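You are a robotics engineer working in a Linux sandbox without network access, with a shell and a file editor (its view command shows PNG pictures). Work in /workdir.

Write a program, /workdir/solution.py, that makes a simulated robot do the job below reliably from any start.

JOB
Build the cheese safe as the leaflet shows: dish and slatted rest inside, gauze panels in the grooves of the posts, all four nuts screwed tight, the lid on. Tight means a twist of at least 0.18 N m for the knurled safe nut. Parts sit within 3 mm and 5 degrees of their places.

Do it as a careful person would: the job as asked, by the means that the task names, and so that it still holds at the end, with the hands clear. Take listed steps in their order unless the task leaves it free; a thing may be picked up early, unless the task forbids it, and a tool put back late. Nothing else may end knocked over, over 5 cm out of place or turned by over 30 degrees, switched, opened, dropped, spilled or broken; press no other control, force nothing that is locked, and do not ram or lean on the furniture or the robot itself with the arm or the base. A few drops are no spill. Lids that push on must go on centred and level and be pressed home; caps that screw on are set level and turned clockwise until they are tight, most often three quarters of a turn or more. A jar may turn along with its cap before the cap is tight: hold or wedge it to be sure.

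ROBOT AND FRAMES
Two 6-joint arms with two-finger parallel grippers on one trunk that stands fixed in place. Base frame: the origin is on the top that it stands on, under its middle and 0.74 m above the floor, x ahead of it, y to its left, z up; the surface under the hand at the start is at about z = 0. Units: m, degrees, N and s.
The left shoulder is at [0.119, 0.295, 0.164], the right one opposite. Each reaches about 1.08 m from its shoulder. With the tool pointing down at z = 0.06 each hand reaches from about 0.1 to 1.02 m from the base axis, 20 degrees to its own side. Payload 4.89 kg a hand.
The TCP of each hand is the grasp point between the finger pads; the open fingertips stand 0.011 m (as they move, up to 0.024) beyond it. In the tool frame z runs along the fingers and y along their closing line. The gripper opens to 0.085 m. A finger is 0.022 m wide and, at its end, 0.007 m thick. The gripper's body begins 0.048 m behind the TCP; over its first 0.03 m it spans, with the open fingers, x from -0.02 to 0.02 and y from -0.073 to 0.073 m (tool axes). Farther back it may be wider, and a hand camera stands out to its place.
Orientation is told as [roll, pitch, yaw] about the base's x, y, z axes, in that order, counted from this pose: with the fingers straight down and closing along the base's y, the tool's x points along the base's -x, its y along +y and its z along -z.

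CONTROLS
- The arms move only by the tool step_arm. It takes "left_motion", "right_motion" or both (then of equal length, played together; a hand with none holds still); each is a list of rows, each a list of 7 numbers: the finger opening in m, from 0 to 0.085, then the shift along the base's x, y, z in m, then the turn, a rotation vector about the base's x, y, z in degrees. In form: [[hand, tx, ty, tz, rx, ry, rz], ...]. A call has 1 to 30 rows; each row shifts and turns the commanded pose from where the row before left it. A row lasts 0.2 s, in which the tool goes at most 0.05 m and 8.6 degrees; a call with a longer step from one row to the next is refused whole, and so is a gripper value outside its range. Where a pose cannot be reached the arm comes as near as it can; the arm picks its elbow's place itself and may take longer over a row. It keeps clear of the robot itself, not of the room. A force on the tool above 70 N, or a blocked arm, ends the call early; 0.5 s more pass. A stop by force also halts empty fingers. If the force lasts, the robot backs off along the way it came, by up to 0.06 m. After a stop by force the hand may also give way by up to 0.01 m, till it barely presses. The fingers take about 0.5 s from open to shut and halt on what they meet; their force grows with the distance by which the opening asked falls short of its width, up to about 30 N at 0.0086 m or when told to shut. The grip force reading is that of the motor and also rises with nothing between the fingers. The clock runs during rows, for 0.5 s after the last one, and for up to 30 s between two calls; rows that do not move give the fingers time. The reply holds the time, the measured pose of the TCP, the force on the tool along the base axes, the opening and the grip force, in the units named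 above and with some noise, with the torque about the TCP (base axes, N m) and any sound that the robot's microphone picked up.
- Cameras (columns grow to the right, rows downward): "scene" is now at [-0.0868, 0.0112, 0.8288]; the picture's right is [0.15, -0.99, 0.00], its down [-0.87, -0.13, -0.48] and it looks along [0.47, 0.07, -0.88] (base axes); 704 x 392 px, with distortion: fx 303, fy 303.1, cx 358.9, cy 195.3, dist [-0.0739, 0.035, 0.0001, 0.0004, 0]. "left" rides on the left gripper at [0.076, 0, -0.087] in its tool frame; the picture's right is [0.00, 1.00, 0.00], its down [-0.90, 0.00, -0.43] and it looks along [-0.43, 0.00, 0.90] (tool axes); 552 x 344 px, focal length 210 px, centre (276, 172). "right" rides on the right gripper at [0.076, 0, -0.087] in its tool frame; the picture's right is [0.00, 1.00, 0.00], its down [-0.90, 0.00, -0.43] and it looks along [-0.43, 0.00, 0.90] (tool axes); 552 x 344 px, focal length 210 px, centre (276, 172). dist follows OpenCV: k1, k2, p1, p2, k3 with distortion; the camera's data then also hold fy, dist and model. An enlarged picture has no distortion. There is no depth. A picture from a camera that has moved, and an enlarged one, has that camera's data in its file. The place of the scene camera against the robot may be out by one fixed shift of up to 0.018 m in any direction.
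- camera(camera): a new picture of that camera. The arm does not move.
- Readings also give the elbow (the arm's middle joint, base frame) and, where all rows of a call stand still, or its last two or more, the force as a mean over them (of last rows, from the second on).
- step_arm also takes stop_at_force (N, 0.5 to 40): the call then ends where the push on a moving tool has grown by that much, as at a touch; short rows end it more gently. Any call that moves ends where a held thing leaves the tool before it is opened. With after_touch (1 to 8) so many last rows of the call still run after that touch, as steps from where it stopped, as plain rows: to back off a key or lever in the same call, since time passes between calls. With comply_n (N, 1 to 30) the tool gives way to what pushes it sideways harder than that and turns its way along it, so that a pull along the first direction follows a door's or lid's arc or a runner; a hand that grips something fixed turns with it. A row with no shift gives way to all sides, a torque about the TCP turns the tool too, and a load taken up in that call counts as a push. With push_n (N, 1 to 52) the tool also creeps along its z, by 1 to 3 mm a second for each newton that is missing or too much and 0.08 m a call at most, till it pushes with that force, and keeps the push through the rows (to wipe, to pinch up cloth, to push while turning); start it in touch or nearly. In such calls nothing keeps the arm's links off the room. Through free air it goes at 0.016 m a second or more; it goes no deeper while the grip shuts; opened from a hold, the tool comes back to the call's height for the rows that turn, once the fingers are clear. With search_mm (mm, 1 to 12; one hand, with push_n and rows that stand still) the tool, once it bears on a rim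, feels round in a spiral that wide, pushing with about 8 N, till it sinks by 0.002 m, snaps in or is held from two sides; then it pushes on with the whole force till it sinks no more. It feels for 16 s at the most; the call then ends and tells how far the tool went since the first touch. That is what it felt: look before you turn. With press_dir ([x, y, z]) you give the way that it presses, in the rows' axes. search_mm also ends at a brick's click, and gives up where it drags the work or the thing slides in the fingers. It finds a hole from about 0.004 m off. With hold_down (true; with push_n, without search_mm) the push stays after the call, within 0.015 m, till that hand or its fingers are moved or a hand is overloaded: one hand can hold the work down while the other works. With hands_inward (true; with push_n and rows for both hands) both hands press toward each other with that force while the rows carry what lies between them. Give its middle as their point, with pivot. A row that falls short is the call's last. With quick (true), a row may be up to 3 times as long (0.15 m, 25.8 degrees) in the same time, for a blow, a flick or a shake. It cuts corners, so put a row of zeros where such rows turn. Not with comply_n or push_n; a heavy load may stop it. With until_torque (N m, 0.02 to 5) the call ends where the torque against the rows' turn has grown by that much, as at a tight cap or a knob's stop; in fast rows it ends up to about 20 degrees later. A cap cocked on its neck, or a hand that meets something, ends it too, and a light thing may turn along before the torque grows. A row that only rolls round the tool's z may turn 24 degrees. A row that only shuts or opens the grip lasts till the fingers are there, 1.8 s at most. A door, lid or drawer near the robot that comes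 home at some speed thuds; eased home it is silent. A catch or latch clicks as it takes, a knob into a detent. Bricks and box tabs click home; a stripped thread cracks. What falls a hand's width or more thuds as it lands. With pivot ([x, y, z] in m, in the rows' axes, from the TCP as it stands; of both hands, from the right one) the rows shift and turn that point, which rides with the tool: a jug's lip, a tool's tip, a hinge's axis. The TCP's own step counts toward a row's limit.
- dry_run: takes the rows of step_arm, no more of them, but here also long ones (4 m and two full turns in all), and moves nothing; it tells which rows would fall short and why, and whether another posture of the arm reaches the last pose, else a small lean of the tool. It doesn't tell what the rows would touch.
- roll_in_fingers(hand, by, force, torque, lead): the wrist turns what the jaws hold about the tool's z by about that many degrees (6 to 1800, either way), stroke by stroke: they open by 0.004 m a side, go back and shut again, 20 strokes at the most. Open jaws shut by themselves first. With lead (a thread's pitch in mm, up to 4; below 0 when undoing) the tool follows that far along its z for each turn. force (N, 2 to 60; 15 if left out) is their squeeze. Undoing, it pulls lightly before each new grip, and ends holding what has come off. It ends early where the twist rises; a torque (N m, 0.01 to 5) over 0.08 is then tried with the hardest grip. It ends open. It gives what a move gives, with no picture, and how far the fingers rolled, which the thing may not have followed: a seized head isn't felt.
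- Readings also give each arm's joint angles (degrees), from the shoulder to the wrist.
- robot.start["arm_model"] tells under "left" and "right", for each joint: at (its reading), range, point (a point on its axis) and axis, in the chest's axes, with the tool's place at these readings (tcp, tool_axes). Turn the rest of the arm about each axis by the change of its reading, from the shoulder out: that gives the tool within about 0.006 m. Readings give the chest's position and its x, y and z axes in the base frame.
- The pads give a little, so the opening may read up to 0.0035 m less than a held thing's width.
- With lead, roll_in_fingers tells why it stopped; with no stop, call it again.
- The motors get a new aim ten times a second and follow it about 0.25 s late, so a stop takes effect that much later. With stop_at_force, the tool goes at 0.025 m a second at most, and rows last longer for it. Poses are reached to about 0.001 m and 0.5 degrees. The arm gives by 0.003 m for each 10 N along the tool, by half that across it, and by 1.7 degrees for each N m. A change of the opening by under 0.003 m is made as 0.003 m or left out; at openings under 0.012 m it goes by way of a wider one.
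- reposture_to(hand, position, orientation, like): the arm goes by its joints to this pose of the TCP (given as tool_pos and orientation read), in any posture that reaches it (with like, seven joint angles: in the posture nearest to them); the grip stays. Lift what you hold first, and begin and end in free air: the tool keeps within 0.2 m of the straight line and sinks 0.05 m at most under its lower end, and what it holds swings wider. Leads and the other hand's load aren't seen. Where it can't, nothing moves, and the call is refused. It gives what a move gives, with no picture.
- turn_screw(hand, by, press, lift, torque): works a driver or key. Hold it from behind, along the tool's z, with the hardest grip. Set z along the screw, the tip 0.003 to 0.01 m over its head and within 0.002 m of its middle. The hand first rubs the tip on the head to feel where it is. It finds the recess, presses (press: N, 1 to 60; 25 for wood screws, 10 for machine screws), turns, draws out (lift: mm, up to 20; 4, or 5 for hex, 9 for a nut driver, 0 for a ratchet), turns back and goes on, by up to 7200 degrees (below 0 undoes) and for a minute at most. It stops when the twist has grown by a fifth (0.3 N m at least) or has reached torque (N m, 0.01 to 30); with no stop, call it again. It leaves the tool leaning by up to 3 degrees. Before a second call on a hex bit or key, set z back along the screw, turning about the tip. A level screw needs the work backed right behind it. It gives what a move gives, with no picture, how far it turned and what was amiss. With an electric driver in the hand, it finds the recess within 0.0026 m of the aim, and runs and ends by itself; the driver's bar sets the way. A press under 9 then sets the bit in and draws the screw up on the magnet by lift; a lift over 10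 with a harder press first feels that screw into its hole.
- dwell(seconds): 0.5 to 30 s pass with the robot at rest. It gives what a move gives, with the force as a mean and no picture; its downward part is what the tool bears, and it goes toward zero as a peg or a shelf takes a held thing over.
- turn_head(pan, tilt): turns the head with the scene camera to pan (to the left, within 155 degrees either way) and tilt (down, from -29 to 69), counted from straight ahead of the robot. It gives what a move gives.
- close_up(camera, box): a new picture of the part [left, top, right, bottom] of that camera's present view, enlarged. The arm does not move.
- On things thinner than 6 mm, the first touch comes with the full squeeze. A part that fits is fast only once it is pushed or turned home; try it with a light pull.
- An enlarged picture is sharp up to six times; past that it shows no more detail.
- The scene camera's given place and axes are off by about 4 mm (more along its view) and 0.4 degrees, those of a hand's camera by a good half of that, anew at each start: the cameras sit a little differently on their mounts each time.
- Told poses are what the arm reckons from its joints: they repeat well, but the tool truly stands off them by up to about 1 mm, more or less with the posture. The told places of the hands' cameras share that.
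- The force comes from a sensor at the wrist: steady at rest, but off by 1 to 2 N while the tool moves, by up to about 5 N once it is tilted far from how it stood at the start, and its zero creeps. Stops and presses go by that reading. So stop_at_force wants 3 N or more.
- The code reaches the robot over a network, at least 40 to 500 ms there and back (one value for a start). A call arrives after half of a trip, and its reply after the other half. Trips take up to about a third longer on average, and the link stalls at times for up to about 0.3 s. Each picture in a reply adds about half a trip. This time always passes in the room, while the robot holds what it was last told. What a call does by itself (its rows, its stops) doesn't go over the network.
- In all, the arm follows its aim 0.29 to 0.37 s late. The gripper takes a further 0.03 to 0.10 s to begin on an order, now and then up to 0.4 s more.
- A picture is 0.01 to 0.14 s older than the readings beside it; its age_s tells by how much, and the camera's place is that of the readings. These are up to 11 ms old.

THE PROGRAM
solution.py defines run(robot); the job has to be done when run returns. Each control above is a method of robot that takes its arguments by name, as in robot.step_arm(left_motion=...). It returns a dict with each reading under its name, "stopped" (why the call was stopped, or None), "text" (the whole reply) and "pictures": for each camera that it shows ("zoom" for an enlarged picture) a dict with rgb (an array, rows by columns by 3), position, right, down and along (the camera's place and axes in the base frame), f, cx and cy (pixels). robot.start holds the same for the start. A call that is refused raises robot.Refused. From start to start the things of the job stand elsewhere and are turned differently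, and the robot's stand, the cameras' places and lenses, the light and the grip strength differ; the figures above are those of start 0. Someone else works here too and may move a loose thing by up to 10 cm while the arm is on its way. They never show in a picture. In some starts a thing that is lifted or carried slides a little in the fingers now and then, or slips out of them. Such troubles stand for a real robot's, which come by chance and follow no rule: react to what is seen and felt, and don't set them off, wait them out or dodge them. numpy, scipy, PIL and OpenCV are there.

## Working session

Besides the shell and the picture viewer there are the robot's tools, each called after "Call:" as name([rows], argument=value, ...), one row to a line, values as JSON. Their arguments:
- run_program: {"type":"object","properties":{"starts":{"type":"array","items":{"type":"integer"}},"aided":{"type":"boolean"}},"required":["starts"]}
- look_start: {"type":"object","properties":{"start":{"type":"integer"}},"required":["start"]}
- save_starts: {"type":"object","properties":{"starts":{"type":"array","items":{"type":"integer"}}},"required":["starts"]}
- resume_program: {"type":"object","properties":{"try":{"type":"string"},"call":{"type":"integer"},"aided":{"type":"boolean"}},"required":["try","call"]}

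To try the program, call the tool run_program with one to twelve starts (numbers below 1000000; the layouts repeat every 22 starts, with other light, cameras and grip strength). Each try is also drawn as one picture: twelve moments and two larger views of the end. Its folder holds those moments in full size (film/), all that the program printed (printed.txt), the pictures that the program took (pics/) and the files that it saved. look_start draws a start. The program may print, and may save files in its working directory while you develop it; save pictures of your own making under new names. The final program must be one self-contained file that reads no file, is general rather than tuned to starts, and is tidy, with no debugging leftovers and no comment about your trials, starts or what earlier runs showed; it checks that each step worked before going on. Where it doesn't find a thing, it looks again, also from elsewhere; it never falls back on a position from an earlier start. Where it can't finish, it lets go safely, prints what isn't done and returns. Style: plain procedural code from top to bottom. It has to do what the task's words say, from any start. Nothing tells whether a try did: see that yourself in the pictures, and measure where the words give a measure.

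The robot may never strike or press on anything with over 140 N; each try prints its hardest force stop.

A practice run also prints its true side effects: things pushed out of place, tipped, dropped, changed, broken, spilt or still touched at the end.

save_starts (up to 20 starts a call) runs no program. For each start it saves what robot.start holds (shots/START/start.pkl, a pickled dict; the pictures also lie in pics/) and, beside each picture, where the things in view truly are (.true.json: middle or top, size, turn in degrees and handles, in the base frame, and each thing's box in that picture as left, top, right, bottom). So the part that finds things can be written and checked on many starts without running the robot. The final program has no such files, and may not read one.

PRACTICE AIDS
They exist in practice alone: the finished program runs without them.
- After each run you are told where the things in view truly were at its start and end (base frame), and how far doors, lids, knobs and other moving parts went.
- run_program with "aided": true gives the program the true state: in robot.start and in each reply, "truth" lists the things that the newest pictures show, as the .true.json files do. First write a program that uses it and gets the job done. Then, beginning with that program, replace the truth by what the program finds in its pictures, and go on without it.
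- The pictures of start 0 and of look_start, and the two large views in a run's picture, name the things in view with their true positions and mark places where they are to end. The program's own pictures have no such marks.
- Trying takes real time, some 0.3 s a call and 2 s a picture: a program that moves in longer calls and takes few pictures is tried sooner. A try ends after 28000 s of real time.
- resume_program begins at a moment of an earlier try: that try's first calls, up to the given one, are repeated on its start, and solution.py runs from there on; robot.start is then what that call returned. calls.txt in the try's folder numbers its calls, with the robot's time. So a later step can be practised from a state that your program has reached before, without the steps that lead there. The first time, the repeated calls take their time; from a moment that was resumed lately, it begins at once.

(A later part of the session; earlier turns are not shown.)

```bash
cd /workdir && cat src/f_hand.py
```

```text
# ---------------------------------------------------------------- choosing a grasp

ANY_WAY, STEEPEST = range(0, 360, 20), 72
LEANS = [0] + [sign * lean for lean in (15, 28, 40, 52, 65, 80, 95, 110, 125, 140, 155, 170) for sign in (-1, 1)]

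# For each kind: points between the pads, the usual one first, how far the fingertips go beyond them, the part's width
# there, the opening for the approach, and the hand's possible turns about the part.
GRIPS = {
    "dish": ([(0, 0, 0.0145)], 0.006, 0.042, 0.058, ANY_WAY),
    "rest": ([(0, 0, 0.040)], 0.007, 0.018, 0.026, (0, 180)),
    "post": ([(0, 0, z) for z in (0.102, 0.08, 0.058)], 0.010, 0.024, 0.040, (0, 90, 180, 270)),
    "long": ([(x, 0, 0.101) for x in (0, 0.05, -0.05)] + [(x, 0, z) for x in (0.076, -0.076) for z in (0.097, 0.055)],
             0.009, 0.006, 0.022, (0, 180)),
    "short": ([(x, 0, 0.101) for x in (0, 0.022, -0.022)] + [(x, 0, z) for x in (0.043, -0.043) for z in (0.097, 0.055)],
              0.009, 0.006, 0.022, (0, 180)),
    "frame": ([(0, 0.0625, 0.006), (0, -0.0625, 0.006)], 0.008, 0.035, 0.043, (0, 180)),
    "lid": ([(0, 0, 0.036)], 0.010, 0.026, 0.044, (0, 90, 180, 270)),
    "nut": ([(0, 0, 0.0105)], 0.0075, 0.0265, 0.038, ANY_WAY),
}


def grasp_pose(kind, point, yaw, lean, back=0.0, aside=0.0):
    """The tool's pose in the part's axes."""
    _, beyond, width, _, _ = GRIPS[kind]
    R = pointing(yaw, lean)
    beyond -= back + 0.008 * min(abs(np.sin(np.radians(lean))), 0.6)
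    return pose(turn(yaw * Z) @ point - (tip_reach(width) - beyond) * R[:, 2] + aside * R[:, 0], R)


def slim_hold(kind, grasp):
    """The cost of a grasp whose pads cover little of a round part's flank."""
    _, _, middle, _, _, half, _ = SHAPES[kind]["solids"][0]
    flank = apply(inverse(grasp), np.linspace(middle - half, middle + half, 24)[:, None] * Z)
    covered = (np.abs(flank[:, 0]) < 0.009) & (flank[:, 2] < tip_reach(GRIPS[kind][2]) - 0.0005)
    return 300 * max(0.009 - 2 * half * covered.mean(), 0)


def backed_off(T, by):
    """A tool pose farther up, in a direction that keeps the fingers on either side of what is between them."""
    return shifted(T, by * unit(Z - T[2, 1] * T[:3, 1]))


def awkwardness(hand, T):
    """The cost of a tool pose: nothing for fingers down with the last joint in its middle, without end when out of reach."""
    lean = angle_between(T[:3, 2], -Z)
    p = lean < STEEPEST and posture(hand, T)
    return lean / 50 + abs(p["roll"]) / 400 if p and abs(p["roll"]) < ROLL_LIMIT - 8 else np.inf


def cramp(hand, T, width, rise, ignore):
    """The cost of little room round the hand at a pose and on its way up from there; without end where it would touch."""
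    room = clearance(hand, [T], width, ignore, load=False) + 0.01
    if room > 0.0105:
        room = min(room, clearance(hand, [backed_off(T, h) for h in (0.02, rise / 2, rise)], width, ignore, load=False) + 0.004)
    return max(0.02 - room, 0) * 60 if room > 0.0105 else np.inf


def best_place(hand, kind, grasp, places, rise):
    """Of a part's possible places, the number of the one that the hand reaches best with this grasp, and its cost."""
    best = (np.inf, None)
    for cost, k in sorted((awkwardness(hand, place @ grasp), k) for k, place in enumerate(places)):
        if cost < best[0]:
            best = min(best, (cost + cramp(hand, places[k] @ grasp, GRIPS[kind][2] + 0.009, rise, []), k), key=lambda b: b[0])
    return best


def whim():
    """A chance cost that grows with each miss, so that a grasp which has failed is not tried for ever."""
    return now["missed"] * now["chance"].random()


def can_reach(hand, T):
    """Whether the hand has a clear way to a grasp."""
    way = route(hand, backed_off(T, 0.04))
    return way is not None and is_taken(hand, way + [backed_off(T, -0.002)])


def plan_grasp(hand, name, places, rise):
    """The best grasp with which the hand can both take the part where it is and set it in one of these places, or None."""
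    kind = things[name]["kind"]
    points, _, _, wide, yaws = GRIPS[kind]
    parts = [things[name]["pose"]] + ([things[name]["pose"] @ OVERTURNS[kind]] if kind in OVERTURNS else [])
    body, queue = placed(SHAPES[kind]["solids"], np.eye(4)), []
    ways_up = {tuple(np.round(place[2, :3], 1)): place[:3, :3] for place in places}.values()
    shifts = list(itertools.product((0, 0.0025, 0.005), (0, -0.003, 0.003, -0.006, 0.006) if kind in ROUND else (0,)))
    for part, point, yaw, lean in itertools.product(parts, points, yaws, LEANS):
        grasp = grasp_pose(kind, point, yaw, lean)
        blind = kind == "long" and lean > -15
        unusual = np.linalg.norm(np.abs(point) - np.abs(points[0]))
        cost = awkwardness(hand, part @ grasp) + lean / 500 + 1.5 * blind + 40 * unusual + whim()
        to_set = min(angle_between(up @ grasp[:3, 2], -Z) for up in ways_up)
        for back, aside in shifts if cost < np.inf and to_set < STEEPEST else ():
            grasp = grasp_pose(kind, point, yaw, lean, back, aside)
            to_take = cost + 150 * back + 50 * abs(aside) + (slim_hold(kind, grasp) if kind in ROUND else 0)
            heapq.heappush(queue, (to_take + to_set / 50, len(queue), to_take, grasp, part))
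    while queue and queue[0][0] < np.inf:
        cost, number, to_take, grasp, part = heapq.heappop(queue)
        if to_take is None:
            log("plan", name, "cost %.2f" % cost, show(grasp @ pose(R=DOWN)))
            if can_reach(hand, part @ grasp):
                things[name]["pose"] = part
                return grasp
        elif solid_gap(moved(grasp, hand_spheres(wide)), body) > 0.0005:
            cost = to_take + cramp(hand, part @ grasp, wide, 0.06, [name])
            if cost < np.inf:
                heapq.heappush(queue, (cost + best_place(hand, kind, grasp, places, rise)[0], number, None, grasp, part))
    return None


# ---------------------------------------------------------------- taking and setting down

def side_view(hand, name):
    """The idle hand's picture of a held part, set right by where that camera sees the safe. None when it does not see it."""
    safe = things["safe"]["pose"]
    seen, share = fits("safe", safe, [picture(OTHER[hand], bounds("safe", safe, 0.008))], (0.002,) * 3 + (0.15,) * 3, ["safe"])
    if share < 0.8 * GOOD:
        return None
    pic = picture(OTHER[hand], bounds(things[name]["kind"], things[name]["pose"], 0.015))
    pic["told"] = safe @ inverse(seen) @ pic["told"]
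    log("side view", show(inverse(safe) @ seen), "%.2f" % share)
    return pic


def measure_held(hand):
    """Finds how the part sits between the fingers, over the safe: about as before, or, where it has slid, anew."""
    held = now["held"][hand]
    name = held["name"]
    kind, before = things[name]["kind"], things[name]["pose"]
    pics = [pic for pic in (picture(hand, bounds(kind, before, 0.008)), side_view(hand, name)) if pic]
    T, sag, spin = tool(hand), 1.2 if kind in ("frame", "lid") else 0.4, 1.5 if kind == "lid" else 0.3
    options = {"axes": T[:3, :3], "about": apply(T, (0, 0, 0.012))}
    part, share = fits(kind, before, pics, (0.001, 0.0005, 0.001, sag, sag, spin), [name], **options)
    slid, slid_share = fits(kind, before, pics, (0.003, 0.0005, 0.004, sag, 4.0, spin), [name], **options)
    log("held", name, show(inverse(T) @ part @ inverse(held["pose"])), "%.2f" % share, "wide", show(inverse(T) @ slid @ inverse(held["pose"])), "%.2f" % slid_share, "SLID" * int(slid_share > share + 0.03))
    if slid_share > share + (0.03 if len(pics) > 1 else 0.1):
        part, share = slid, slid_share
    if share > 0.8 * GOOD:
        held["pose"], things[name]["pose"] = inverse(T) @ part, part
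    keep_pics(name, pics)  # dev


def reach_for(hand, name, grasp):
    """Brings the open fingers to a pose at a part, after a last look from just above it."""
    first = things[name]["pose"]
    travel(hand, backed_off(first @ grasp, 0.04))
    seen = measure(hand, name, 0.003)
    if seen and apart(first, things[name]["pose"])[0] > 0.0015:
        send(hand, line(tool(hand), backed_off(things[name]["pose"] @ grasp, 0.04)))
        seen = measure(hand, name, 0.0015)
    if not seen:
        raise Missed("the %s is not where it was" % name)
    goal = things[name]["pose"] @ grasp
    send(hand, line(tool(hand), backed_off(goal, 0.036)), still=1)
    if not creep(hand, goal, 0.003, 5.0):
        send(hand, [backed_off(tool(hand), 0.0012)])
    log("at grasp", name, show(inverse(goal) @ tool(hand)), state(hand))
    if apart(tool(hand), goal)[0] > 0.0045:
        send(hand, line(tool(hand), backed_off(goal, 0.04), 0.01))
        raise Missed("the fingers did not get round the %s" % name)


def take_up(hand, name, grasp):
    """Shuts the fingers on the part that lies between them and lifts it."""
    _, _, width, wide, _ = GRIPS[things[name]["kind"]]
    set_grip(hand, 0.0)
    log("closed", state(hand))
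    if abs(opening(hand) + 0.0008 - width) > 0.0028:
        set_grip(hand, wide)
        send(hand, line(tool(hand), backed_off(tool(hand), 0.04), 0.01))
        raise Missed("the fingers did not get hold of the %s" % name)
    between = inverse(tool(hand)) @ things[name]["pose"]
    between[1, 3] -= apply(between, grasp[:3, 3])[1]
    now["held"][hand] = {"name": name, "pose": between, "width": width, "misses": 0}
    things[name]["from"] = things[name]["pose"]
    lift_clear(hand)


def let_go(hand, rise=0.04):
    """Opens the fingers a little and draws them off upward."""
    del things[now["held"][hand]["name"]]["from"]
    now["held"][hand] = None
    set_grip(hand, opening(hand) + 0.009)
    send(hand, line(tool(hand), backed_off(tool(hand), rise), 0.012))


def spare_places(name, landings):
    """Poses in which a part can rest on the free ground between the robot and the safe."""
    kind, places = things[name]["kind"], []
    others = solids_of([other for other in things if other not in (name, "table")])
    for x, y, yaw, R in itertools.product((0.24, 0.18), (0, -0.1, 0.1), range(0, 360, 45), landings):
        T = pose(R=turn(yaw * Z) @ R)
        corners = bounds(kind, T, 0)
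        T = shifted(T, (x, y + site()[1], -corners[:, 2].min()) - corners.mean(0) * (1, 1, 0))
        if solid_gap(moved(T, part_spheres(kind)), others) > 0.02:
            places.append(T)
    return places


def landings_of(kind):
    """The ways up in which a part may be set down, the best first: upright, on its side, upside down."""
    return [LANDINGS[:1], LANDINGS[4:] if kind in PANELS else LANDINGS[2:]] + [LANDINGS[1:2]] * (kind not in OVERTURNS)


def put_down(hand, wanted=()):
    """Sets the held part down: at a wanted pose, or where it came from or on free ground, upright if it can, or else right below."""
    held = now["held"][hand]
    spare = [place for landings in landings_of(things[held["name"]]["kind"]) for place in spare_places(held["name"], landings)]
    spare.sort(key=lambda place: awkwardness(hand, place @ inverse(held["pose"])) + 2 * (tilt_of(place) > 5))
    home = [things[held["name"]]["from"]] if tilt_of(things[held["name"]]["from"]) < 5 else []
    for place in [*wanted, *(spare + home if things[held["name"]]["kind"] in ("post", *PANELS) else home + spare), None]:
        if place is None:
            creep(hand, raised(tool(hand), -tool(hand)[2, 3]), 0.004, 4.0)
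            break
        goal = place @ inverse(held["pose"])
        way = clearance(hand, [raised(goal, 0.03)]) > 0 and (route(hand, raised(goal, 0.03)) or detour(hand, raised(goal, 0.03)))
        if way and is_taken(hand, way):
            travel(hand, raised(goal, 0.03), way)
            creep(hand, raised(goal, -0.004), 0.003, 4.0)
            break
    let_go(hand)


# ---------------------------------------------------------------- getting a fallen panel up

SCOOP_OPENING = 0.03

# The marks of the strokes that tip a panel up: its tilt, the fingers' pitch, and how far the fingertip is past its edge.
LEVERS = np.array([[(0, 68, 0), (0, 68, 0.0035), (15, 52, 0.0035), (35, low + 8, 0.0035), (50, low, 0.0035),
                    (high, low, 0.004), (high, low, 0.012), (high, high + 6, 0.012)] for low, high in ((21, 63), (32, 71))])


def shelf():
    """The room in which a loose board lies beyond the rack."""
    return placed(np.array([box(0.215, 0.005, 0.075, 0.15, 0, TRAY_TOP)]), things["rack"]["pose"])


def plan_scoop(hand, name):
    """The best way to get a finger under a fallen panel's edge, or None.

    It is the grasp, the tool's poses beside and under the edge, all in the part's axes, and the shift that tips the panel up.
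    """
    part, half = things[name]["pose"], SHAPES[things[name]["kind"]]["solids"][0, 3:6]
    up, options = np.copysign(Y, part[2, 1]), []
    for inward, share, pitch, roll, depth in itertools.product((Z, -Z, X, -X), (0, 0.3, -0.3, 0.6, -0.6), (35, 45, 55), (1, -1), (0.014, 0.009, 0.006)):
        along, ahead = np.cross(up, inward), part[:3, :3] @ inward
        edge, angle = (Z + share * along - inward) * half, pitch + np.degrees(np.arcsin(ahead[2]))
        grasp = pose(edge + (depth - tip_reach(2 * half[1])) * inward, np.c_[roll * along, roll * up, inward])
        under = pose(edge - up * half + 0.0015 * inward, turn(angle * along)) @ shifted(grasp, SCOOP_OPENING / 2 * up - edge)
        beside = shifted(under, -(depth * np.cos(np.radians(angle)) + 0.005) * inward)
        lift = 2 * abs(inward @ half) * (ahead - (part @ under)[:3, 2]) + 0.012 * unit(ahead * (1, 1, 0)) - 0.004 * Z
        cost = awkwardness(hand, part @ under) + angle / 25 - 100 * depth + abs(share) + 12 * abs(inward[0]) * half[0] + whim()
        if 10 < angle < 60 and abs(part[2, :3] @ along) < 0.25 and abs(part[2, 1]) > 0.85 and cost < np.inf:
            options.append((cost, len(options), grasp, beside, under, lift))
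    for cost, _, grasp, beside, under, lift in sorted(options):
        way = [shifted(part @ under, t * lift) for t in (0, 0.5, 1)]
        room = min(clearance(hand, way, ignore=[name]), solid_gap(moved(part @ beside, hand_spheres(SCOOP_OPENING)), shelf()))
        if room > 0.0005 and cramp(hand, part @ beside, None, 0.06, [name]) < np.inf and can_reach(hand, part @ beside):
            log("scoop plan", name, "cost %.2f" % cost, show(grasp), "under", show(part @ under @ pose(R=DOWN)), "lift", np.round(lift, 3))
            return grasp, beside, under, lift
    return None


def take_tipped(hand, name, grasp):
    """Takes a panel whose raised edge lies between the open fingers; where that is a rail, it counts as the upper one."""
    if grasp[2, 2] > 0.5:
        grasp = inverse(OVERTURNS[things[name]["kind"]]) @ grasp
    things[name]["pose"] = tool(hand) @ inverse(grasp)
    take_up(hand, name, grasp)


def scoop(hand, name):
    """Slips a finger under the edge of a fallen panel, tips the panel up and takes it. Returns False where there is no way."""
    work_with(hand)
    set_grip(hand, SCOOP_OPENING)
    plan = plan_scoop(hand, name)
    if plan is None:
        return False
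< truncated lines 278-358 >
...r, name, shifted(stop, sink_in))
    now["working"] = hand
    try:
        reach_for(hand, name, shifted(stroke[0], sink_in - 0.005 * grasp[:3, 2]))
        part = things[name]["pose"]
        creep(hand, shifted(tool(hand), 0.02 * (part @ grasp)[:3, 2]), 0.002, 5.0)
        log("lever touch", show(inverse(part @ stroke[0]) @ tool(hand)), state(hand), "stop", state(other))
        part = shifted(part, (tool(hand) - part @ stroke[0])[:3, 3])
        send(hand, [part @ T for T in stroke[1:]], still=1, stop_at_force=30.0)
        log("levered", state(hand), "stop", state(other))
        take_tipped(hand, name, grasp)
    finally:
        send(other, line(tool(other), backed_off(tool(other), 0.04), 0.015))
        park(other)
    put_down(hand)
    return True


def plan_shove(hand, name):
    """The tool's pose behind an edge of a flat panel, and a push from there to where it can be tipped up. None when there is none.

    With leeway, any free push will do.
    """
    kind, part, options = things[name]["kind"], things[name]["pose"], []
    middle = middle_of(kind, part)
    level = pose(middle, swing(part[:3, 1], np.copysign(Z, part[2, 1]))) @ shifted(part, -middle)
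    others = joined([solids_of([other for other in things if other not in (name, "table")]), shelf()])
    edges = [(outward, list(itertools.islice(fingertips_behind(hand, name, part @ hinge_of(kind, part, outward)), 8))) for outward in (Z, -Z, X, -X)]
    for (outward, behind), slant in itertools.product(edges, (0, 18, -18)):
        ahead = -turn(slant * Z) @ level[:3, :3] @ outward
        for centimetres in range(1, 17):
            push = 0.01 * centimetres * ahead
            behind = [T for T in behind if clearance(hand, [shifted(T, push + 0.002 * Z)], 0.0, [name], alone=True) > 0]
            x, y, _ = middle + push - site()
            room = solid_gap(moved(shifted(level, push + 0.005 * ahead + 0.003 * Z), part_spheres(kind)), others)
            if not behind or room < 0 or not (-0.28 < x < 0.2 and -0.2 < y < 0.45):
                break
            options += [(centimetres + abs(slant) / 4 + 5 * whim(), behind[0], push)] * (centimetres in (3, 6, 10, 16))
    options = [option[1:] for option in sorted(options, key=lambda option: option[0])]
    good = (option for option in options[:16] if any(plan_lever(each, name, shifted(level, option[1])) for each in HANDS))
    return next(good, options[now["chance"].integers(len(options))] if options and now["leeway"] else None)


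def shove(hand, name):
    """Pushes a flat panel along the ground to where there is more room. Returns False where there is no way."""
    plan = plan_shove(hand, name)
    if plan is None:
        return False
    behind, push = plan
    log("shove plan", hand, name, show(behind @ pose(R=DOWN)), np.round(push, 3))
    work_with(hand)
    set_grip(hand, 0.0)
    reach_for(hand, name, inverse(things[name]["pose"]) @ raised(behind, -0.002))
    start = tool(hand)
    creep(hand, shifted(start, push + 0.004 * unit(push)), 0.005, 5.0)
    things[name]["pose"] = shifted(things[name]["pose"], (tool(hand) - start)[:3, 3] - 0.004 * unit(push))
    log("shoved", show(things[name]["pose"]), state(hand))
    send(hand, line(tool(hand), backed_off(shifted(tool(hand), -0.002 * unit(push)), 0.04), 0.015))
    return True


def raise_panel(name):
    """Stands a fallen panel up, or moves it to where that is easier, by the means least tried. Returns False where there is none."""
    means = [lever, scoop, shove] if abs(things[name]["pose"][2, 1]) > 0.97 else [scoop]
    for way, hand in itertools.product(sorted(means, key=now["tried"].count), HANDS):
        now["tried"].append(way)
        if way(hand, name):
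            return True
        now["tried"].pop()
    return False


# ---------------------------------------------------------------- setting a part into the safe

def aim(hand, place, height):
    """The tool pose that has the held part at this height over its place in the safe."""
    return raised(things["safe"]["pose"] @ place, height) @ inverse(now["held"][hand]["pose"])


def miss(hand, place):
    """Where the held part stands against its place, in the place's axes."""
    return inverse(things["safe"]["pose"] @ place) @ things[now["held"][hand]["name"]]["pose"]


def line_up(hand, place, height):
    """Holds the part over its place, measuring both the safe and the part."""
    travel(hand, aim(hand, place, height + 0.012))
    if measure(hand, "safe", 0.002) is None:
        raise Trouble("the safe is not where it was")
    measure_held(hand)
    send(hand, line(tool(hand), aim(hand, place, height)))
    measure(hand, "safe", 0.001)
    measure_held(hand)
    log("lined up", show(miss(hand, place)), "safe", show(things["safe"]["pose"]))


def sink(hand, place, height):
    """Lowers the held part through free air or along its guides, going on past a light rub."""
    for limit in (8.0, 10.0, 12.0):
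        if creep(hand, aim(hand, place, height), 0.005, limit) or miss(hand, place)[2, 3] < height + 0.003:
            return True
    return False


def wiggle(hand, place, radius):
    """Presses lightly and feels round in a spiral."""
    pressed, turns = aim(hand, place, miss(hand, place)[2, 3] - 0.0022), np.arange(28) * np.pi / 5
    send(hand, [shifted(pressed, radius * min(a / 8, 1) * np.array([np.cos(a), np.sin(a), 0])) for a in turns] + [pressed], still=1)


def enter(hand, place, entry):
    """Lowers the held part past the height where it meets a rim; where it lands on the rim, it feels round for the way in."""
    below = max(entry - 0.007, -0.002)
    for radius in (0.0018, 0.0024, 0.003, 0.004, None):
        through = creep(hand, aim(hand, place, below), 0.0015)
        log("entry %.0f radius" % (entry * 1e3), radius, through, show(miss(hand, place)), state(hand))
        if through or miss(hand, place)[2, 3] < entry - min(0.0032, 0.55 * entry):
            return True
        if radius is None:
            return False
        if radius > 0.002:
            send(hand, [aim(hand, place, entry + 0.004)])
            measure_held(hand)
            creep(hand, aim(hand, place, below), 0.0015)
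        wiggle(hand, place, radius)


def green_tip(pic, stile):
    """How far the lower corner of a panel's green end shows off its thought place, along and across the panel."""
    cell = 0.0001
    xs, ys = np.arange(-0.01, 0.006, cell), np.arange(-0.009, 0.009, cell)
    uv = project(pic, apply(stile, np.dstack([*np.meshgrid(xs, ys, indexing="ij"), np.zeros((len(xs), len(ys)))])))
    red, shown = sample(tints(pic)[..., 1], uv), in_frame(uv, 1)
    paint, wood = np.percentile(red[shown], (10, 85)) if shown.mean() > 0.3 else (0, 0)
    _, labels = cv2.connectedComponents(np.uint8((red < (paint + wood) / 2) & shown))
    green = (labels == labels[10, len(ys) // 2]) & (labels > 0)
    tip = np.count_nonzero(green.sum(1) * cell > 0.004)
    near_tip = green[tip - 9:tip - 3]
    if wood - paint < 0.2 or not 10 < tip < len(xs) - 3 or near_tip.sum(1).max() * cell > 0.0085:
        return np.zeros(3)
    across = ys[near_tip.nonzero()[1]].mean()
    is_end = shown[tip + 2, len(ys) // 2] and apply(inverse(stile), camera_of(pic)[:3, 3])[0] > xs[tip] + 0.002
    return np.array([(xs[tip] + 0.0005) * is_end, across, 0])


def sight_corner(hand, place, corner, entry):
    """Corrects where the held panel is thought to be, from one close picture of its corner and of the post under it."""
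    held, safe = now["held"][hand], things["safe"]["pose"]
    end, mouth = np.sign(corner[0]), apply(place, corner + np.sign(corner[0]) * 0.0075 * X + entry * Z)
    stile = things[held["name"]]["pose"] @ pose(corner, yaw=90 - 90 * end)
    pic = picture(hand, apply(safe, mouth + 0.02 * np.array(list(itertools.product((-1, 1), (-1, 1), (0, 1))))))
    post, share = fit("safe", safe, [pic], (0.001, 0.001, 0.0002, 0.01, 0.01, 0.01), ignore=["safe"],
                      keep=lambda points: (np.abs(points - mouth) < (0.014, 0.014, 0.002)).all(1))
    error = stile[:3, :3] @ green_tip(pic, stile) - (post - safe)[:3, 3] * (share > GOOD)
    log("corner", np.round(1e3 * stile[:3, :3] @ green_tip(pic, stile) @ (safe @ place)[:3, :3], 1), "post", np.round(1e3 * (post - safe)[:3, 3] @ (safe @ place)[:3, :3], 1), "%.2f" % share, "end", end)
    keep_pics("stuck", [pic])  # dev
    things[held["name"]]["pose"] = shifted(things[held["name"]]["pose"], error * (1, 1, 0))
    held["pose"] = inverse(tool(hand)) @ things[held["name"]]["pose"]


def enter_grooves(hand, place, entry):
    """Sets a panel's one corner in its groove, draws that post outward with it, and swings the other corner down.

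    Each corner feels from side to side as it goes; after a miss, the second one tries to one side.
    """
    held = now["held"][hand]
    end = np.sign(apply(inverse(held["pose"]), CAMERA[:3, 3])[0])
    corner = end * SHAPES[things[held["name"]]["kind"]]["solids"][0, 3] * X
    tilt = np.degrees(0.0035 / abs(corner[0]))

    def held_at(inset, depth, slope, near=0.0, far=0.0):
        R = turn(np.degrees((near - far) / (2 * corner[0])) * Z) @ turn(end * slope * Y)
        part = pose(corner + (-end * inset, near, entry - depth), R) @ pose(-corner)
        return things["safe"]["pose"] @ place @ part @ inverse(held["pose"])

    send(hand, line(tool(hand), held_at(0.002, -0.004, tilt), 0.005))
    sight_corner(hand, place, corner, entry)
    sways = np.sin(np.arange(1, 25) * np.pi / 4)
    first = [held_at(0.002, depth, tilt, 0.0017 * sway) for depth, sway in zip(np.linspace(-0.002, 0.0045, 24), sways)]
    over = [held_at(inset, 0.005, tilt) for inset in (0.001, 0, -0.001, -0.0017)]
    if not send(hand, first + over, still=0, stop_at_force=8.0):
        log("first corner False", show(miss(hand, place)), state(hand))
        return False
    aside = (0, 0.0015, -0.0015, 0.0028, -0.0028, 0)[held["misses"]]
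    held["misses"] += 1
    second = [held_at(-0.0017, 0.005 + 0.001 * t, tilt * (1 - t), 0, aside + 0.002 * sway) for t, sway in zip(np.linspace(0.05, 0.85, 24), sways)]
    down = [held_at(-0.0008, 0.007, 0), held_at(0, 0.008, 0)]
    ok = send(hand, second + down, still=1, stop_at_force=8.0)
    log("swung", ok, show(miss(hand, place)), state(hand))
    ok = ok and creep(hand, aim(hand, place, entry - 0.02), 0.002, 5.0)
    log("in grooves", ok, show(miss(hand, place)), state(hand))
    return ok


def lower(hand, place, entries):
    """Lowers the held part into its place, slowly at the heights where it enters something."""
    is_panel = things[now["held"][hand]["name"]]["kind"] in PANELS
    for entry in entries:
        if is_panel and not enter_grooves(hand, place, entry):
            return False
        if not is_panel and not (sink(hand, place, entry + 0.003) and enter(hand, place, entry)):
            return False
    home = np.clip(0.35 * entries[-1], 0.003, 0.007)
    if miss(hand, place)[2, 3] > home + 0.003 and not sink(hand, place, home + 0.001):
        return False
    for limit in (4.0, 8.0):
        creep(hand, aim(hand, place, -0.006), limit=limit)
        log("seated", show(miss(hand, place)), state(hand))
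        if miss(hand, place)[2, 3] < home:
            return True
        wiggle(hand, place, 0.0015)
    return False


def sits_in(hand, name, place):
    """Whether a picture, from here or from elsewhere, shows the part within a small distance of its place."""
    kind, pics = things[name]["kind"], []
    lean, spin = 0.25 if kind in ("post", *PANELS) else 1.0, 0.001 if kind in ROUND else 1.0
    for _ in range(3):
        measure(hand, "safe", 0.0015)
        there = things["safe"]["pose"] @ place
        pics.append(picture(hand, bounds(kind, there, 0.008)))
        T, share = fits(kind, there, pics[-1:], (0.001, 0.001, 0.002, lean, lean, spin), [name], axes=there[:3, :3])
        log("placed", name, show(inverse(there) @ T), "%.2f" % share)
        if share > GOOD and np.linalg.norm(middle_of(kind, T) - middle_of(kind, there)) < 0.003 and apart(T, there)[1] < 5:
            things[name]["pose"] = T
            return True
        if len(pics) == 3 or not look_at(hand, middle_of(kind, there), 0.14 + 1.3 * size_of(kind), pics, [name, "safe"]):
            return False


def spin_down(hand, angle):
    """Runs a loose nut down its rod in long strokes of the wrist, ending early where it turns stiffly."""
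    wide = now["grip"][hand]
    while angle > 100:
        first, axis = posture(hand, tool(hand))["roll"], tool(hand)[:3, 2]
        forth = [[0.016, 0, 0, 0, 0, 0, 0], [0.016, 0, 0, -0.001, 0, 0, 0]] + [[0.016, 0, 0, 0, *(STROKE / 13 * axis).tolist()]] * 13
        stopped = take_in(now["robot"].step_arm(**{hand + "_motion": forth}, until_torque=0.12))["stopped"]
        turned = first - posture(hand, tool(hand))["roll"]
        log("stroke", "%.0f" % turned, stopped, state(hand))
        angle -= max(turned, 100)
        if stopped and "left the tool" not in stopped:
            return
        if angle > 100:
            back = [[wide, 0, 0, 0, 0, 0, 0], [wide, 0, 0, 0.001, 0, 0, 0]] + [[wide, 0, 0, 0, *(-turned / 13 * axis).tolist()]] * 13
            take_in(now["robot"].step_arm(**{hand + "_motion": back}))


def round_nut(hand, seat, roll):
    """Brings the open fingers down round the nut on a rod, with the arm's last joint at this angle."""
    set_grip(hand, 0.036)
    grasps = [grasp_pose("nut", (0, 0, 0.0105), yaw, 0, 0.004) for yaw in range(0, 360, 4)]
    grasp = min(grasps, key=lambda grasp: abs(posture(hand, things["safe"]["pose"] @ seat @ grasp)["roll"] - roll))
    travel(hand, raised(things["safe"]["pose"] @ seat @ grasp, 0.03))
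    if not measure(hand, "safe", 0.002):
        raise Trouble("the safe is not where it was")
    goal = things["safe"]["pose"] @ seat @ grasp
    send(hand, line(tool(hand), raised(goal, 0.022)), still=0)
    creep(hand, goal, 0.004, 6.0)
    log("at nut", show(inverse(goal) @ tool(hand)), state(hand))


def screw_tight(hand, name, place):
    """Turns a nut that sits on its rod down onto the frame, until it is tight there. Returns its place."""
    seat = raised(place, -NUT_REST)
    round_nut(hand, seat, STROKE / 2)
    spin_down(hand, 6 * STROKE)
    for torque in TWISTS:
        reply = take_in(now["robot"].roll_in_fingers(hand=hand, by=720, force=25, torque=torque, lead=1000 * PITCH))
        log("rolled", reply.get("fingers rolled"), reply["stopped"], state(hand), reply.get("sound") or "")
        set_grip(hand, 0.04)
        send(hand, line(tool(hand), raised(tool(hand), 0.025), 0.015), still=1)
        if "torque asked for" in (reply["stopped"] or "") and sits_in(hand, name, seat):
            return seat
        round_nut(hand, seat, 0)
    raise Trouble("the %s did not get tight" % name)


def build_in(name, place):
    """Makes a part that sits in its place a piece of the safe's shape."""
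    now["built"][name] = (things.pop(name)["kind"], place)
    SHAPES["safe"] = merged([("base", np.eye(4)), *now["built"].values()])
```

```bash
cd /workdir && sed -n 270,365p src/f_hand.py
```

```text
def scoop(hand, name):
    """Slips a finger under the edge of a fallen panel, tips the panel up and takes it. Returns False where there is no way."""
    work_with(hand)
    set_grip(hand, SCOOP_OPENING)
    plan = plan_scoop(hand, name)
    if plan is None:
        return False
    grasp, beside, under, lift = plan
    reach_for(hand, name, beside)
    under = shifted(tool(hand), things[name]["pose"][:3, :3] @ (under - beside)[:3, 3])
    send(hand, line(tool(hand), under, 0.003, ease=False) + line(under, shifted(under, lift), 0.005), still=1, stop_at_force=6.0)
    log("scooped", state(hand))
    take_tipped(hand, name, grasp)
    put_down(hand)
    return True


def hinge_of(kind, part, outward, share=0.0):
    """Axes on the ground at one edge of a lying panel, in the panel's axes: x points out from it, and z up."""
    half, up = SHAPES[kind]["solids"][0, 3:6], np.copysign(Y, part[2, 1])
    along = np.cross(up, outward)
    return pose((Z + outward + share * along - up) * half, np.c_[outward, along, up])


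def fingertips_behind(hand, name, hinge):
    """Yields the clear tool poses that have the shut fingertips on the ground just outside an edge, the easiest first."""
    block = np.array(list(itertools.product(np.linspace(-0.011, 0.011, 9), np.linspace(-0.007, 0.007, 5), tip_reach(0) - np.arange(4) * 0.003)))
    options = []
    for lean, side, yaw in [(0, 0, yaw) for yaw in range(0, 360, 90)] + list(itertools.product((15, 30, 45), (0, 45, -45, 80, -80), range(0, 360, 90))):
        R = turn(side * Z) @ turn(lean * Y) @ pointing(yaw)
        points = block @ R.T
        low = points[points[:, 2] < points[:, 2].min() + 0.008]
        T = hinge @ pose((0.003 - low[:, 0].min(), -low[:, 1].mean(), 0.001 - low[:, 2].min()), R)
        options.append((awkwardness(hand, T) + abs(side) / 200 + whim() / 4, len(options), T))
    for cost, _, T in sorted(options):
        if cost < np.inf and clearance(hand, [T], 0.0, [name], alone=True) > -0.0015 and clearance(hand, [backed_off(T, 0.04)], 0.0, [name], alone=True) > 0.004:
            yield T


def lever_pose(hinge, length, roll, mark):
    """The tool's pose with the lower fingertip at the free edge of a panel that is tipped about a hinge."""
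    tilt, pitch, depth = mark
    R = turn(pitch * Y) @ np.c_[roll * Y, roll * Z, X]
    tip = turn(tilt * Y) @ (depth - length, 0, 0.0036)
    return hinge @ pose(tip - R @ (0, -roll * SCOOP_OPENING / 2, tip_reach(SCOOP_OPENING)), R)


def plan_lever(hand, name, part):
    """The best way to tip a panel that lies at this pose up against the other hand's fingertips, or None.

    It is the other tool's pose, this tool's poses from the first touch on, and the grasp, all in the part's axes.
    """
    kind, options = things[name]["kind"], []
    for inward, share, roll, (steep, marks) in itertools.product((Z, -Z, X, -X), (0, 0.4, -0.4), (1, -1), enumerate(LEVERS)):
        hinge, length = hinge_of(kind, part, inward, share), 2 * abs(inward @ SHAPES[kind]["solids"][0, 3:6])
        way = [part @ lever_pose(hinge, length, roll, mark) for mark in marks]
        cost = max(awkwardness(hand, T) for T in way) + abs(share) + 6 * length * abs(inward[0]) + steep + whim()
        options += [(cost, len(options), hinge, length, roll, marks, way)] if cost < np.inf else []
    for cost, _, hinge, length, roll, marks, way in sorted(options):
        above = [backed_off(shifted(way[0], -0.005 * (part @ hinge)[:3, 0]), 0.04)]
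        if clearance(hand, way[:1], SCOOP_OPENING, [name], alone=True) < -0.001 or clearance(hand, way[2:] + above, SCOOP_OPENING, [name], alone=True) < 0.003:
            continue
        tipped = placed(SHAPES[kind]["solids"], part @ hinge @ pose(-0.006 * X, turn(marks[-1, 1] * Y)) @ inverse(hinge))
        mine = [whole_arm(hand, T, SCOOP_OPENING) for T in above + way[1:]]
        for stop in fingertips_behind(OTHER[hand], name, part @ hinge):
            spheres = whole_arm(OTHER[hand], stop, 0.0)
            if solid_gap(spheres, tipped) > 0 and sphere_gap(spheres, mine[0]) > 0.024 and all(sphere_gap(spheres, arm) > 0.01 for arm in mine[:0:-1]):
                stroke = [T for a, b in zip(marks, marks[1:]) for T in paced(lambda t: lever_pose(hinge, length, roll, a + t * (b - a)), 0.004, 4.0, False)]
                grasp = hinge @ pose((marks[-1, 2] + 0.001 - length - tip_reach(0.006), 0, 0.003), np.c_[roll * Y, roll * Z, X])
                log("lever plan", hand, name, "cost %.2f" % cost, marks[-1], "length", length, "stop", show(stop @ pose(R=DOWN)), "touch", show(way[0] @ pose(R=DOWN)))
                return inverse(part) @ stop, [inverse(part) @ way[0]] + stroke, grasp
    return None


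def lever(hand, name):
    """Pushes a flat panel against the other hand's fingertips and tips it up until its edge slips between the fingers.

    Then it takes the panel and stands it up. Returns False where there is no way.
    """
    other, plan = OTHER[hand], plan_lever(hand, name, things[name]["pose"])
    if plan is None:
        return False
    stop, stroke, grasp = plan
    work_with(other)
    set_grip(other, 0.0)
    set_grip(hand, SCOOP_OPENING)
    sink_in = -0.002 * np.copysign(Y, things[name]["pose"][2, 1])
    reach_for(other, name, shifted(stop, sink_in))
    now["working"] = hand
    try:
        reach_for(hand, name, shifted(stroke[0], sink_in - 0.005 * grasp[:3, 2]))
        part = things[name]["pose"]
        creep(hand, shifted(tool(hand), 0.02 * (part @ grasp)[:3, 2]), 0.002, 5.0)
        log("lever touch", show(inverse(part @ stroke[0]) @ tool(hand)), state(hand), "stop", state(other))
        part = shifted(part, (tool(hand) - part @ stroke[0])[:3, 3])
```

```bash
cd /workdir && cat src/g_steps.py src/z_run.py exp/devlog.py
```

```text
# ---------------------------------------------------------------- getting ready

def note_rack(rack):
    note("rack", "stand", rack)
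    for k, (kind, T) in enumerate(RACK):
        note("%s %d" % (kind, k), kind, rack @ T)


def look_round():
    """Finds the base and both trays, and notes what the arms must keep off."""
    for hand in HANDS:
        straighten(hand)
        send(hand, line(tool(hand), raised(tool(hand), 0.39 - tool(hand)[2, 3])), still=0)
    pic = survey("right", ("safe", "frame", "lid"), (0.08, 0.5, -0.45, 0.25))
    tray = things["frame"]["pose"][:3, 3] * (1, 1, 0) - 0.056 * X
    note("tray", "tray", pose(tray))
    note("leaflet", "leaflet", pose(tray + (0.16, -0.075, 0)))
    note("furniture", "beyond", pose(tray + (0.335, 0.335, 0)))
    note_cloth(pic)
    for k, place in enumerate(brass_spots(pic, area_round(tray, 0.33))):
        note("nut %d" % k, "nut", pose(place * (1, 1, 0)))
    pic = survey("left", ("rack",), (0.15, 0.55, 0.15, 0.6))
    note_rack(things["rack"]["pose"])
    for name in ("rest", "dish"):
        spot("left", name, pic, area_round(things["rack"]["pose"][:3, 3] + 0.1 * X, 0.35))


def sliding_way(grasp, goal):
    """The clearest way along which the right hand can slide the base to the goal, and how much room it has."""
    start, best = things["safe"]["pose"], (-1.0, None)
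    now["held"]["right"] = {"name": "safe", "pose": inverse(grasp), "width": 0.043}
    for share, turned in ((0.5, 0.5), (0.7, 0.0), (0.25, 0.0), (0.25, 1.0), (0.0, 0.0)):
        place = start[:3, 3] + (goal - start)[:3, 3] * (share, 1, 0)
        between = pose(place, turn(turned * wrap(yaw_of(goal) - yaw_of(start)) * Z) @ start[:3, :3])
        way = line(start @ grasp, between @ grasp, 0.012, 4.0) + line(between @ grasp, goal @ grasp, 0.012, 4.0)
        rooms = np.minimum([clearance("right", [T], 0.044, ["table"]) for T in [start @ grasp] + way], 0.015)
        best = max(best, (rooms.min() - min(rooms[0], 0) + 0.1 * rooms.mean(), way), key=lambda b: b[0])
    now["held"]["right"] = None
    return best


def draw_base_out():
    """Slides the base to the site."""
    for _ in range(4):
        base = things["safe"]["pose"]
        goal = pose(site() + base[2, 3] * Z, yaw=90 + 180 * np.round((yaw_of(base) - 90) / 180))
        if apart(base, goal)[0] < 0.03 and apart(base, goal)[1] < 15:
            return
        options = []
        for side in (1, -1):
            for yaw in (90, -90):
                grasp = pose((side * 0.0412, 0, 0.038), pointing(yaw))
                if cramp("right", base @ grasp, 0.044, 0.15, ["safe"]) < 0.5:
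                    options.append((sliding_way(grasp, goal)[0] - abs(posture("right", base @ grasp)["roll"]) / 1e5, grasp))
        room, grasp = max(options, key=lambda option: option[0], default=(-1, None))
        log("drag room", room)
        if room < -0.004:
            raise Trouble("there is no room to slide the base out")
        set_grip("right", 0.047)
        travel("right", raised(base @ grasp, 0.15))
        if measure("right", "safe", 0.002):
            base = things["safe"]["pose"]
            send("right", line(tool("right"), raised(base @ grasp, 0.14)), still=0)
            if creep("right", raised(base @ grasp, 0.01), 0.005, 6.0):
                creep("right", raised(base @ grasp, -0.0005))
                log("in slot", show(inverse(base) @ tool("right")), state("right"))
                if tool("right")[2, 3] < base[2, 3] + 0.04:
                    set_grip("right", 0.0)
                    grasp = inverse(base) @ tool("right")
                    if opening("right") > 0.038:
                        send("right", sliding_way(grasp, goal)[1] or [], stop_at_force=25.0)
                        things["safe"]["pose"] = tool("right") @ inverse(grasp)
                    set_grip("right", 0.046)
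            send("right", line(tool("right"), raised(tool("right"), 0.19 - tool("right")[2, 3]), 0.02))
        if not measure("right", "safe", 0.003):
            locate("safe", "safe", things["safe"]["pose"][:3, 3])
    raise Trouble("the base could not be slid out")


def prepare(hand, names):
    """Calibrates a hand's camera, and corrects the poses of the things that it has found before."""
    work_with(hand)
    try:
        calibrate(hand)
    except Trouble as trouble:
        log("TROUBLE", trouble)
        locate("safe", "safe", things["safe"]["pose"][:3, 3])
        calibrate(hand)
    for name in names:
        if name in things:
            pics = [now["first seen"].pop(name)]
            things[name]["pose"], _ = fit(name, things[name]["pose"], pics, (0.004,) * 3 + (0.3,) * 3, ignore=list(things))
            log("refit", name, show(things[name]["pose"]), "%.2f" % _)


def get_ready():
    look_round()
    prepare("right", ("frame", "lid"))
    draw_base_out()
    prepare("left", ("rack", "rest"))
    note_rack(things["rack"]["pose"])
    now["first seen"].clear()  # dev


# ---------------------------------------------------------------- the steps of the leaflet

# For each kind, in the leaflet's order: the hand that sets it in, its places in the safe, its turns that are all
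# the same there, and the heights over its place at which it enters something.
STEPS = {
    "dish": ("left", [pose(SEAT * Z)], ANY_WAY, [0.005]),
    "rest": ("left", [pose(SEAT * Z)], (0, 180), [0.005]),
    "post": ("left", [pose((x, y, SEAT), yaw=yaw) for (x, y), yaw in zip(CORNERS, (180, 270, 0, 90))], (0,), [0.144, 0.121, 0.005]),
    "long": ("left", [pose((0, y, PANEL_SEAT)) for y in (-0.062, 0.062)], (0, 180), [0.11]),
    "short": ("left", [pose((x, 0, PANEL_SEAT), yaw=90) for x in (-0.095, 0.095)], (0, 180), [0.11]),
    "frame": ("right", [pose(0.131 * Z)], (0, 180), [0.028, 0.004]),
    "nut": ("right", [pose((x, y, 0.143 + NUT_REST)) for x, y in CORNERS], ANY_WAY, [0.016 - NUT_REST]),
    "lid": ("right", [pose(0.135 * Z)], (0, 180), [0.008]),
}


def free_places(kind):
    _, places, turns, _ = STEPS[kind]
    return [place @ pose(yaw=yaw) for place in places for yaw in turns
            if all(other != kind or apart(place, taken)[0] > 0.01 for other, taken in now["built"].values())]


def take_for(name, places, rise):
    """Takes a part with a hand that can bring it to one of these places. Returns that hand and the place's number."""
    kind = things[name]["kind"]
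    for hand in (STEPS[kind][0], OTHER[STEPS[kind][0]]):
        work_with(hand)
        set_grip(hand, GRIPS[kind][3])
        grasp = plan_grasp(hand, name, places, rise) if places else None
        if grasp is not None:
            reach_for(hand, name, grasp)
            take_up(hand, name, grasp)
            return hand, best_place(hand, kind, grasp, places, rise)[1]
    return None, None


def restack(name):
    """Sets a part that cannot go straight into the safe down anew on free ground, as near upright as the hand can turn it."""
    kind = things[name]["kind"]
    for landings in landings_of(kind):
        places = spare_places(name, landings)
        hand, number = take_for(name, places, 0.04)
        if hand:
            return put_down(hand, [places[number]] + sorted(places, key=lambda place: apart(place, places[number])[1]))
    if not (kind in PANELS and raise_panel(name) or things.pop("cloth", None)):
        raise Stuck("no hand can take the %s" % name)


def set_in(name):
    """Takes a part from where it lies and sets it into a free place of the safe. Returns that place, or None."""
    kind = things[name]["kind"]
    places, entries = free_places(kind), STEPS[kind][3]
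    hand, number = take_for(name, [things["safe"]["pose"] @ place for place in places], entries[0] + 0.03)
    if hand is None:
        return restack(name)
    place = places[number]
    for _ in range(6 if kind in PANELS else 3):
        line_up(hand, place, entries[0] + 0.014)
        checkpoint(name + " lined up", place=place)
        if lower(hand, place, entries):
            if kind == "lid":
                creep(hand, aim(hand, place, -0.008), 0.001, 12.0)
            let_go(hand)
            return place if sits_in(hand, name, place) else None
        creep(hand, aim(hand, place, entries[0] + 0.02), 0.005, 20.0)
    raise Trouble("the %s did not go in" % name)


def regain(name):
    """After a mishap: frees the hand and finds the safe again. Returns the part's place if it has ended up in one."""
    hand = now["working"]
    if now["held"][hand]:
        lift_clear(hand)
        put_down(hand)
    set_grip(hand, 0.04)
    lift_clear(hand)
    if not (look_at(hand, middle_of("safe", things["safe"]["pose"]), 0.3, ignore=["safe", name]) and measure(hand, "safe", 0.004)):
        locate("safe", "safe", things["safe"]["pose"][:3, 3])
    last = inverse(things["safe"]["pose"]) @ things[name]["pose"]
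    place = min(free_places(things[name]["kind"]), key=lambda place: np.dot(apart(place, last), (1, 1e-4)))
    return place if np.hypot(*(place - last)[:2, 3]) < 0.015 and sits_in(now["working"], name, place) else None


def find_again(name):
    """Looks for a part anew: if it has not been carried far, first where it last rested."""
    kind, last = things[name]["kind"], things[name]["pose"]
    note(name, kind, things[name].get("from", last))
    if np.hypot(*(things[name]["pose"] - last)[:2, 3]) > 0.04 or not confirm(now["working"], name):
        locate(name, kind, middle_of(kind, last))


def make_room(name):
    """Sets the loose part that stands nearest to a hemmed-in one aside. Returns False when there is none."""
    spheres = moved(things[name]["pose"], part_spheres(things[name]["kind"]))
    loose = [other for other in things if things[other]["kind"] in ("post", *PANELS) and other not in (name, *now["set aside"])]
    for gap, other in sorted((solid_gap(spheres, solids_of([other])), other) for other in loose):
        if gap < 0.09:
            log("MAKE ROOM", other, "%.3f" % gap)
            now["set aside"].append(other)
            try:
                restack(other)
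            except Stuck:
                continue
            except Trouble as trouble:
                log("TROUBLE", trouble)
                regain(other)
            find_again(other)
            return True
    return False


def next_part(kind, passed=()):
    """The name of the next loose part of a kind, with its pose known."""
    hand = STEPS[kind][0]
    work_with(hand)
    for name in sorted((name for name in things if things[name]["kind"] == kind), key=lambda name: things[name]["pose"][:2, 3] @ (-0.3, 1)):
        if name in things and name not in passed and (kind not in ROUND or confirm(hand, name)):
            return name
    if passed:
        return None
    name = "%s %d" % (kind, 10 + len(now["built"]))
    locate(name, kind, things["rack"]["pose"][:3, 3] + 0.23 * X if hand == "left" else things["tray"]["pose"][:3, 3] - 0.2 * X)
    return name


def install(kind):
    """Sets one part of a kind into the safe, starting anew from wherever it is when something goes wrong."""
    now.update(leeway=0.0, missed=0, tried=[], deadline=now["reply"]["clock"] + PATIENCE)
    name, passed = next_part(kind), []
    while in_time():
        try:
            place = set_in(name)
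        except Stuck:
            log("STUCK", name, show(things[name]["pose"]))
            checkpoint("stuck " + name)
            passed.append(name)
            name = next_part(kind, passed)
            if name is None:
                if not (give_leeway() or make_room(passed[0])):
                    raise
                name, passed = passed[0], []
            continue
        except Trouble as trouble:
            log("TROUBLE", trouble)
            checkpoint("trouble " + name)
            now["missed"] += isinstance(trouble, Missed)
            place = regain(name)
        if place is not None:
            build_in(name, screw_tight(now["working"], name, place) if kind == "nut" else place)
            checkpoint(name + " done")
            return
        find_again(name)
    raise Trouble("the %s could not be set in" % name)


def finish():
    """Puts back what is still held and takes both hands clear."""
    for hand in sorted(HANDS, key=lambda hand: hand != now["working"]):
        try:
            if now["held"][hand]:
                lift_clear(hand)
                put_down(hand)
            if "rack" in things:
                park(hand)
        except (Trouble, now["robot"].Refused) as trouble:
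            print("The %s hand could not be cleared: %s." % (hand, trouble))


def run(robot):
    robot = Counting(robot)  # dev
    begin(robot)
    to_do = [kind for kind, (_, places, _, _) in STEPS.items() for _ in places]
    try:
        get_ready()
        checkpoint("ready")
        while to_do:
            install(to_do[0])
            to_do.pop(0)
        print("The cheese safe is built.")
    except (Trouble, robot.Refused) as trouble:
        log(traceback.format_exc())
        checkpoint("failed")
        print("Stopped because %s. Not yet in place: %s." % (trouble, ", ".join(to_do)))
    finish()
import pickle, base64, zlib, time, traceback
LOG = open("log.txt", "w")
T0 = time.time()
def log(*a):
    print("%6.1f" % now["reply"].get("clock", 0), *a, *(["wall %.0f cpu %.0f" % (time.time() - T0, time.process_time())] if a[0] == "CHECKPOINT" else []), file=LOG, flush=True)
def show(T):
    return "[%.1f %.1f %.1f | %.1f %.1f %.1f]" % (*(T[:3, 3] * 1e3), *Rotation.from_matrix(T[:3, :3]).as_euler("xyz", degrees=True))
def state(h):
    r = now["reply"]
    return "tool %s F %s T %s w %.4f g %.0f" % (show(tool(h) @ pose(R=DOWN)), r[h + "_force"], r[h + "_torque"], r[h + "_grip_width"], r[h + "_grasp_force"])
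class Counting:
    def __init__(s, r, n=0): s.r, s.n, s.start, s.Refused = r, n, r.start, r.Refused
    def __getattr__(s, k):
        def f(**kw):
            s.n += 1
            out = getattr(s.r, k)(**kw)
            s.last = out
            if k in ('camera', 'close_up') and out.get('truth') is not None: now['truth'] = out['truth']
            return out
        return f
def checkpoint(label, **extra):
    n = now["robot"].n
    log("CHECKPOINT", label, "call", n)
    pickle.dump(dict(things=things, now={k: v for k, v in now.items() if k not in ("robot", "reply", "tried")}, reply={k: v for k, v in now["reply"].items() if k != "pictures"}, cloth=SHAPES.get("cloth"), extra=extra, n=n), open("cp_%d.pkl" % n, "wb"))
def restore(robot, blob):
    d = pickle.loads(zlib.decompress(base64.b64decode(blob)))
    things.clear(); things.update(d["things"]); now.clear(); now.update(d["now"]); now.update(robot=Counting(robot, d["n"]), reply=d["reply"])
    if d["cloth"]: SHAPES["cloth"] = d["cloth"]
    SHAPES["safe"] = merged([("base", np.eye(4)), *now["built"].values()])
    return d["extra"]
def guarded(f):
    try: f()
    except Exception as e:
        log(traceback.format_exc()); print("FAILED", repr(e)); checkpoint("failed")
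KEPT = [0]
def keep_pics(name, pics, force=False, place=None, radius=None):
    if not (force or name[:4] in ("long", "shor", "stuc")): return
    KEPT[0] += 1
    out = []
    for pic in pics:
        q = {k: v for k, v in pic.items() if k not in ("log", "blurred", "tints")}
        q["jpg"] = cv2.imencode(".jpg", np.clip(np.exp(pic["log"]) - 8 + 0.5, 0, 255).astype(np.uint8)[:, :, ::-1], [1, 95])[1]
        out.append(q)
    f = "k_%03d_%s.pkl" % (KEPT[0], name.replace(" ", ""))
    pickle.dump(dict(pics=out, things=things, now={k: v for k, v in now.items() if k not in ("robot", "reply", "tried")}, reply={k: v for k, v in now["reply"].items() if k != "pictures"}, cloth=SHAPES.get("cloth"), extra=name, place=place, radius=radius, truth=now.get("truth")), open(f, "wb"))
    log("kept", f)
```

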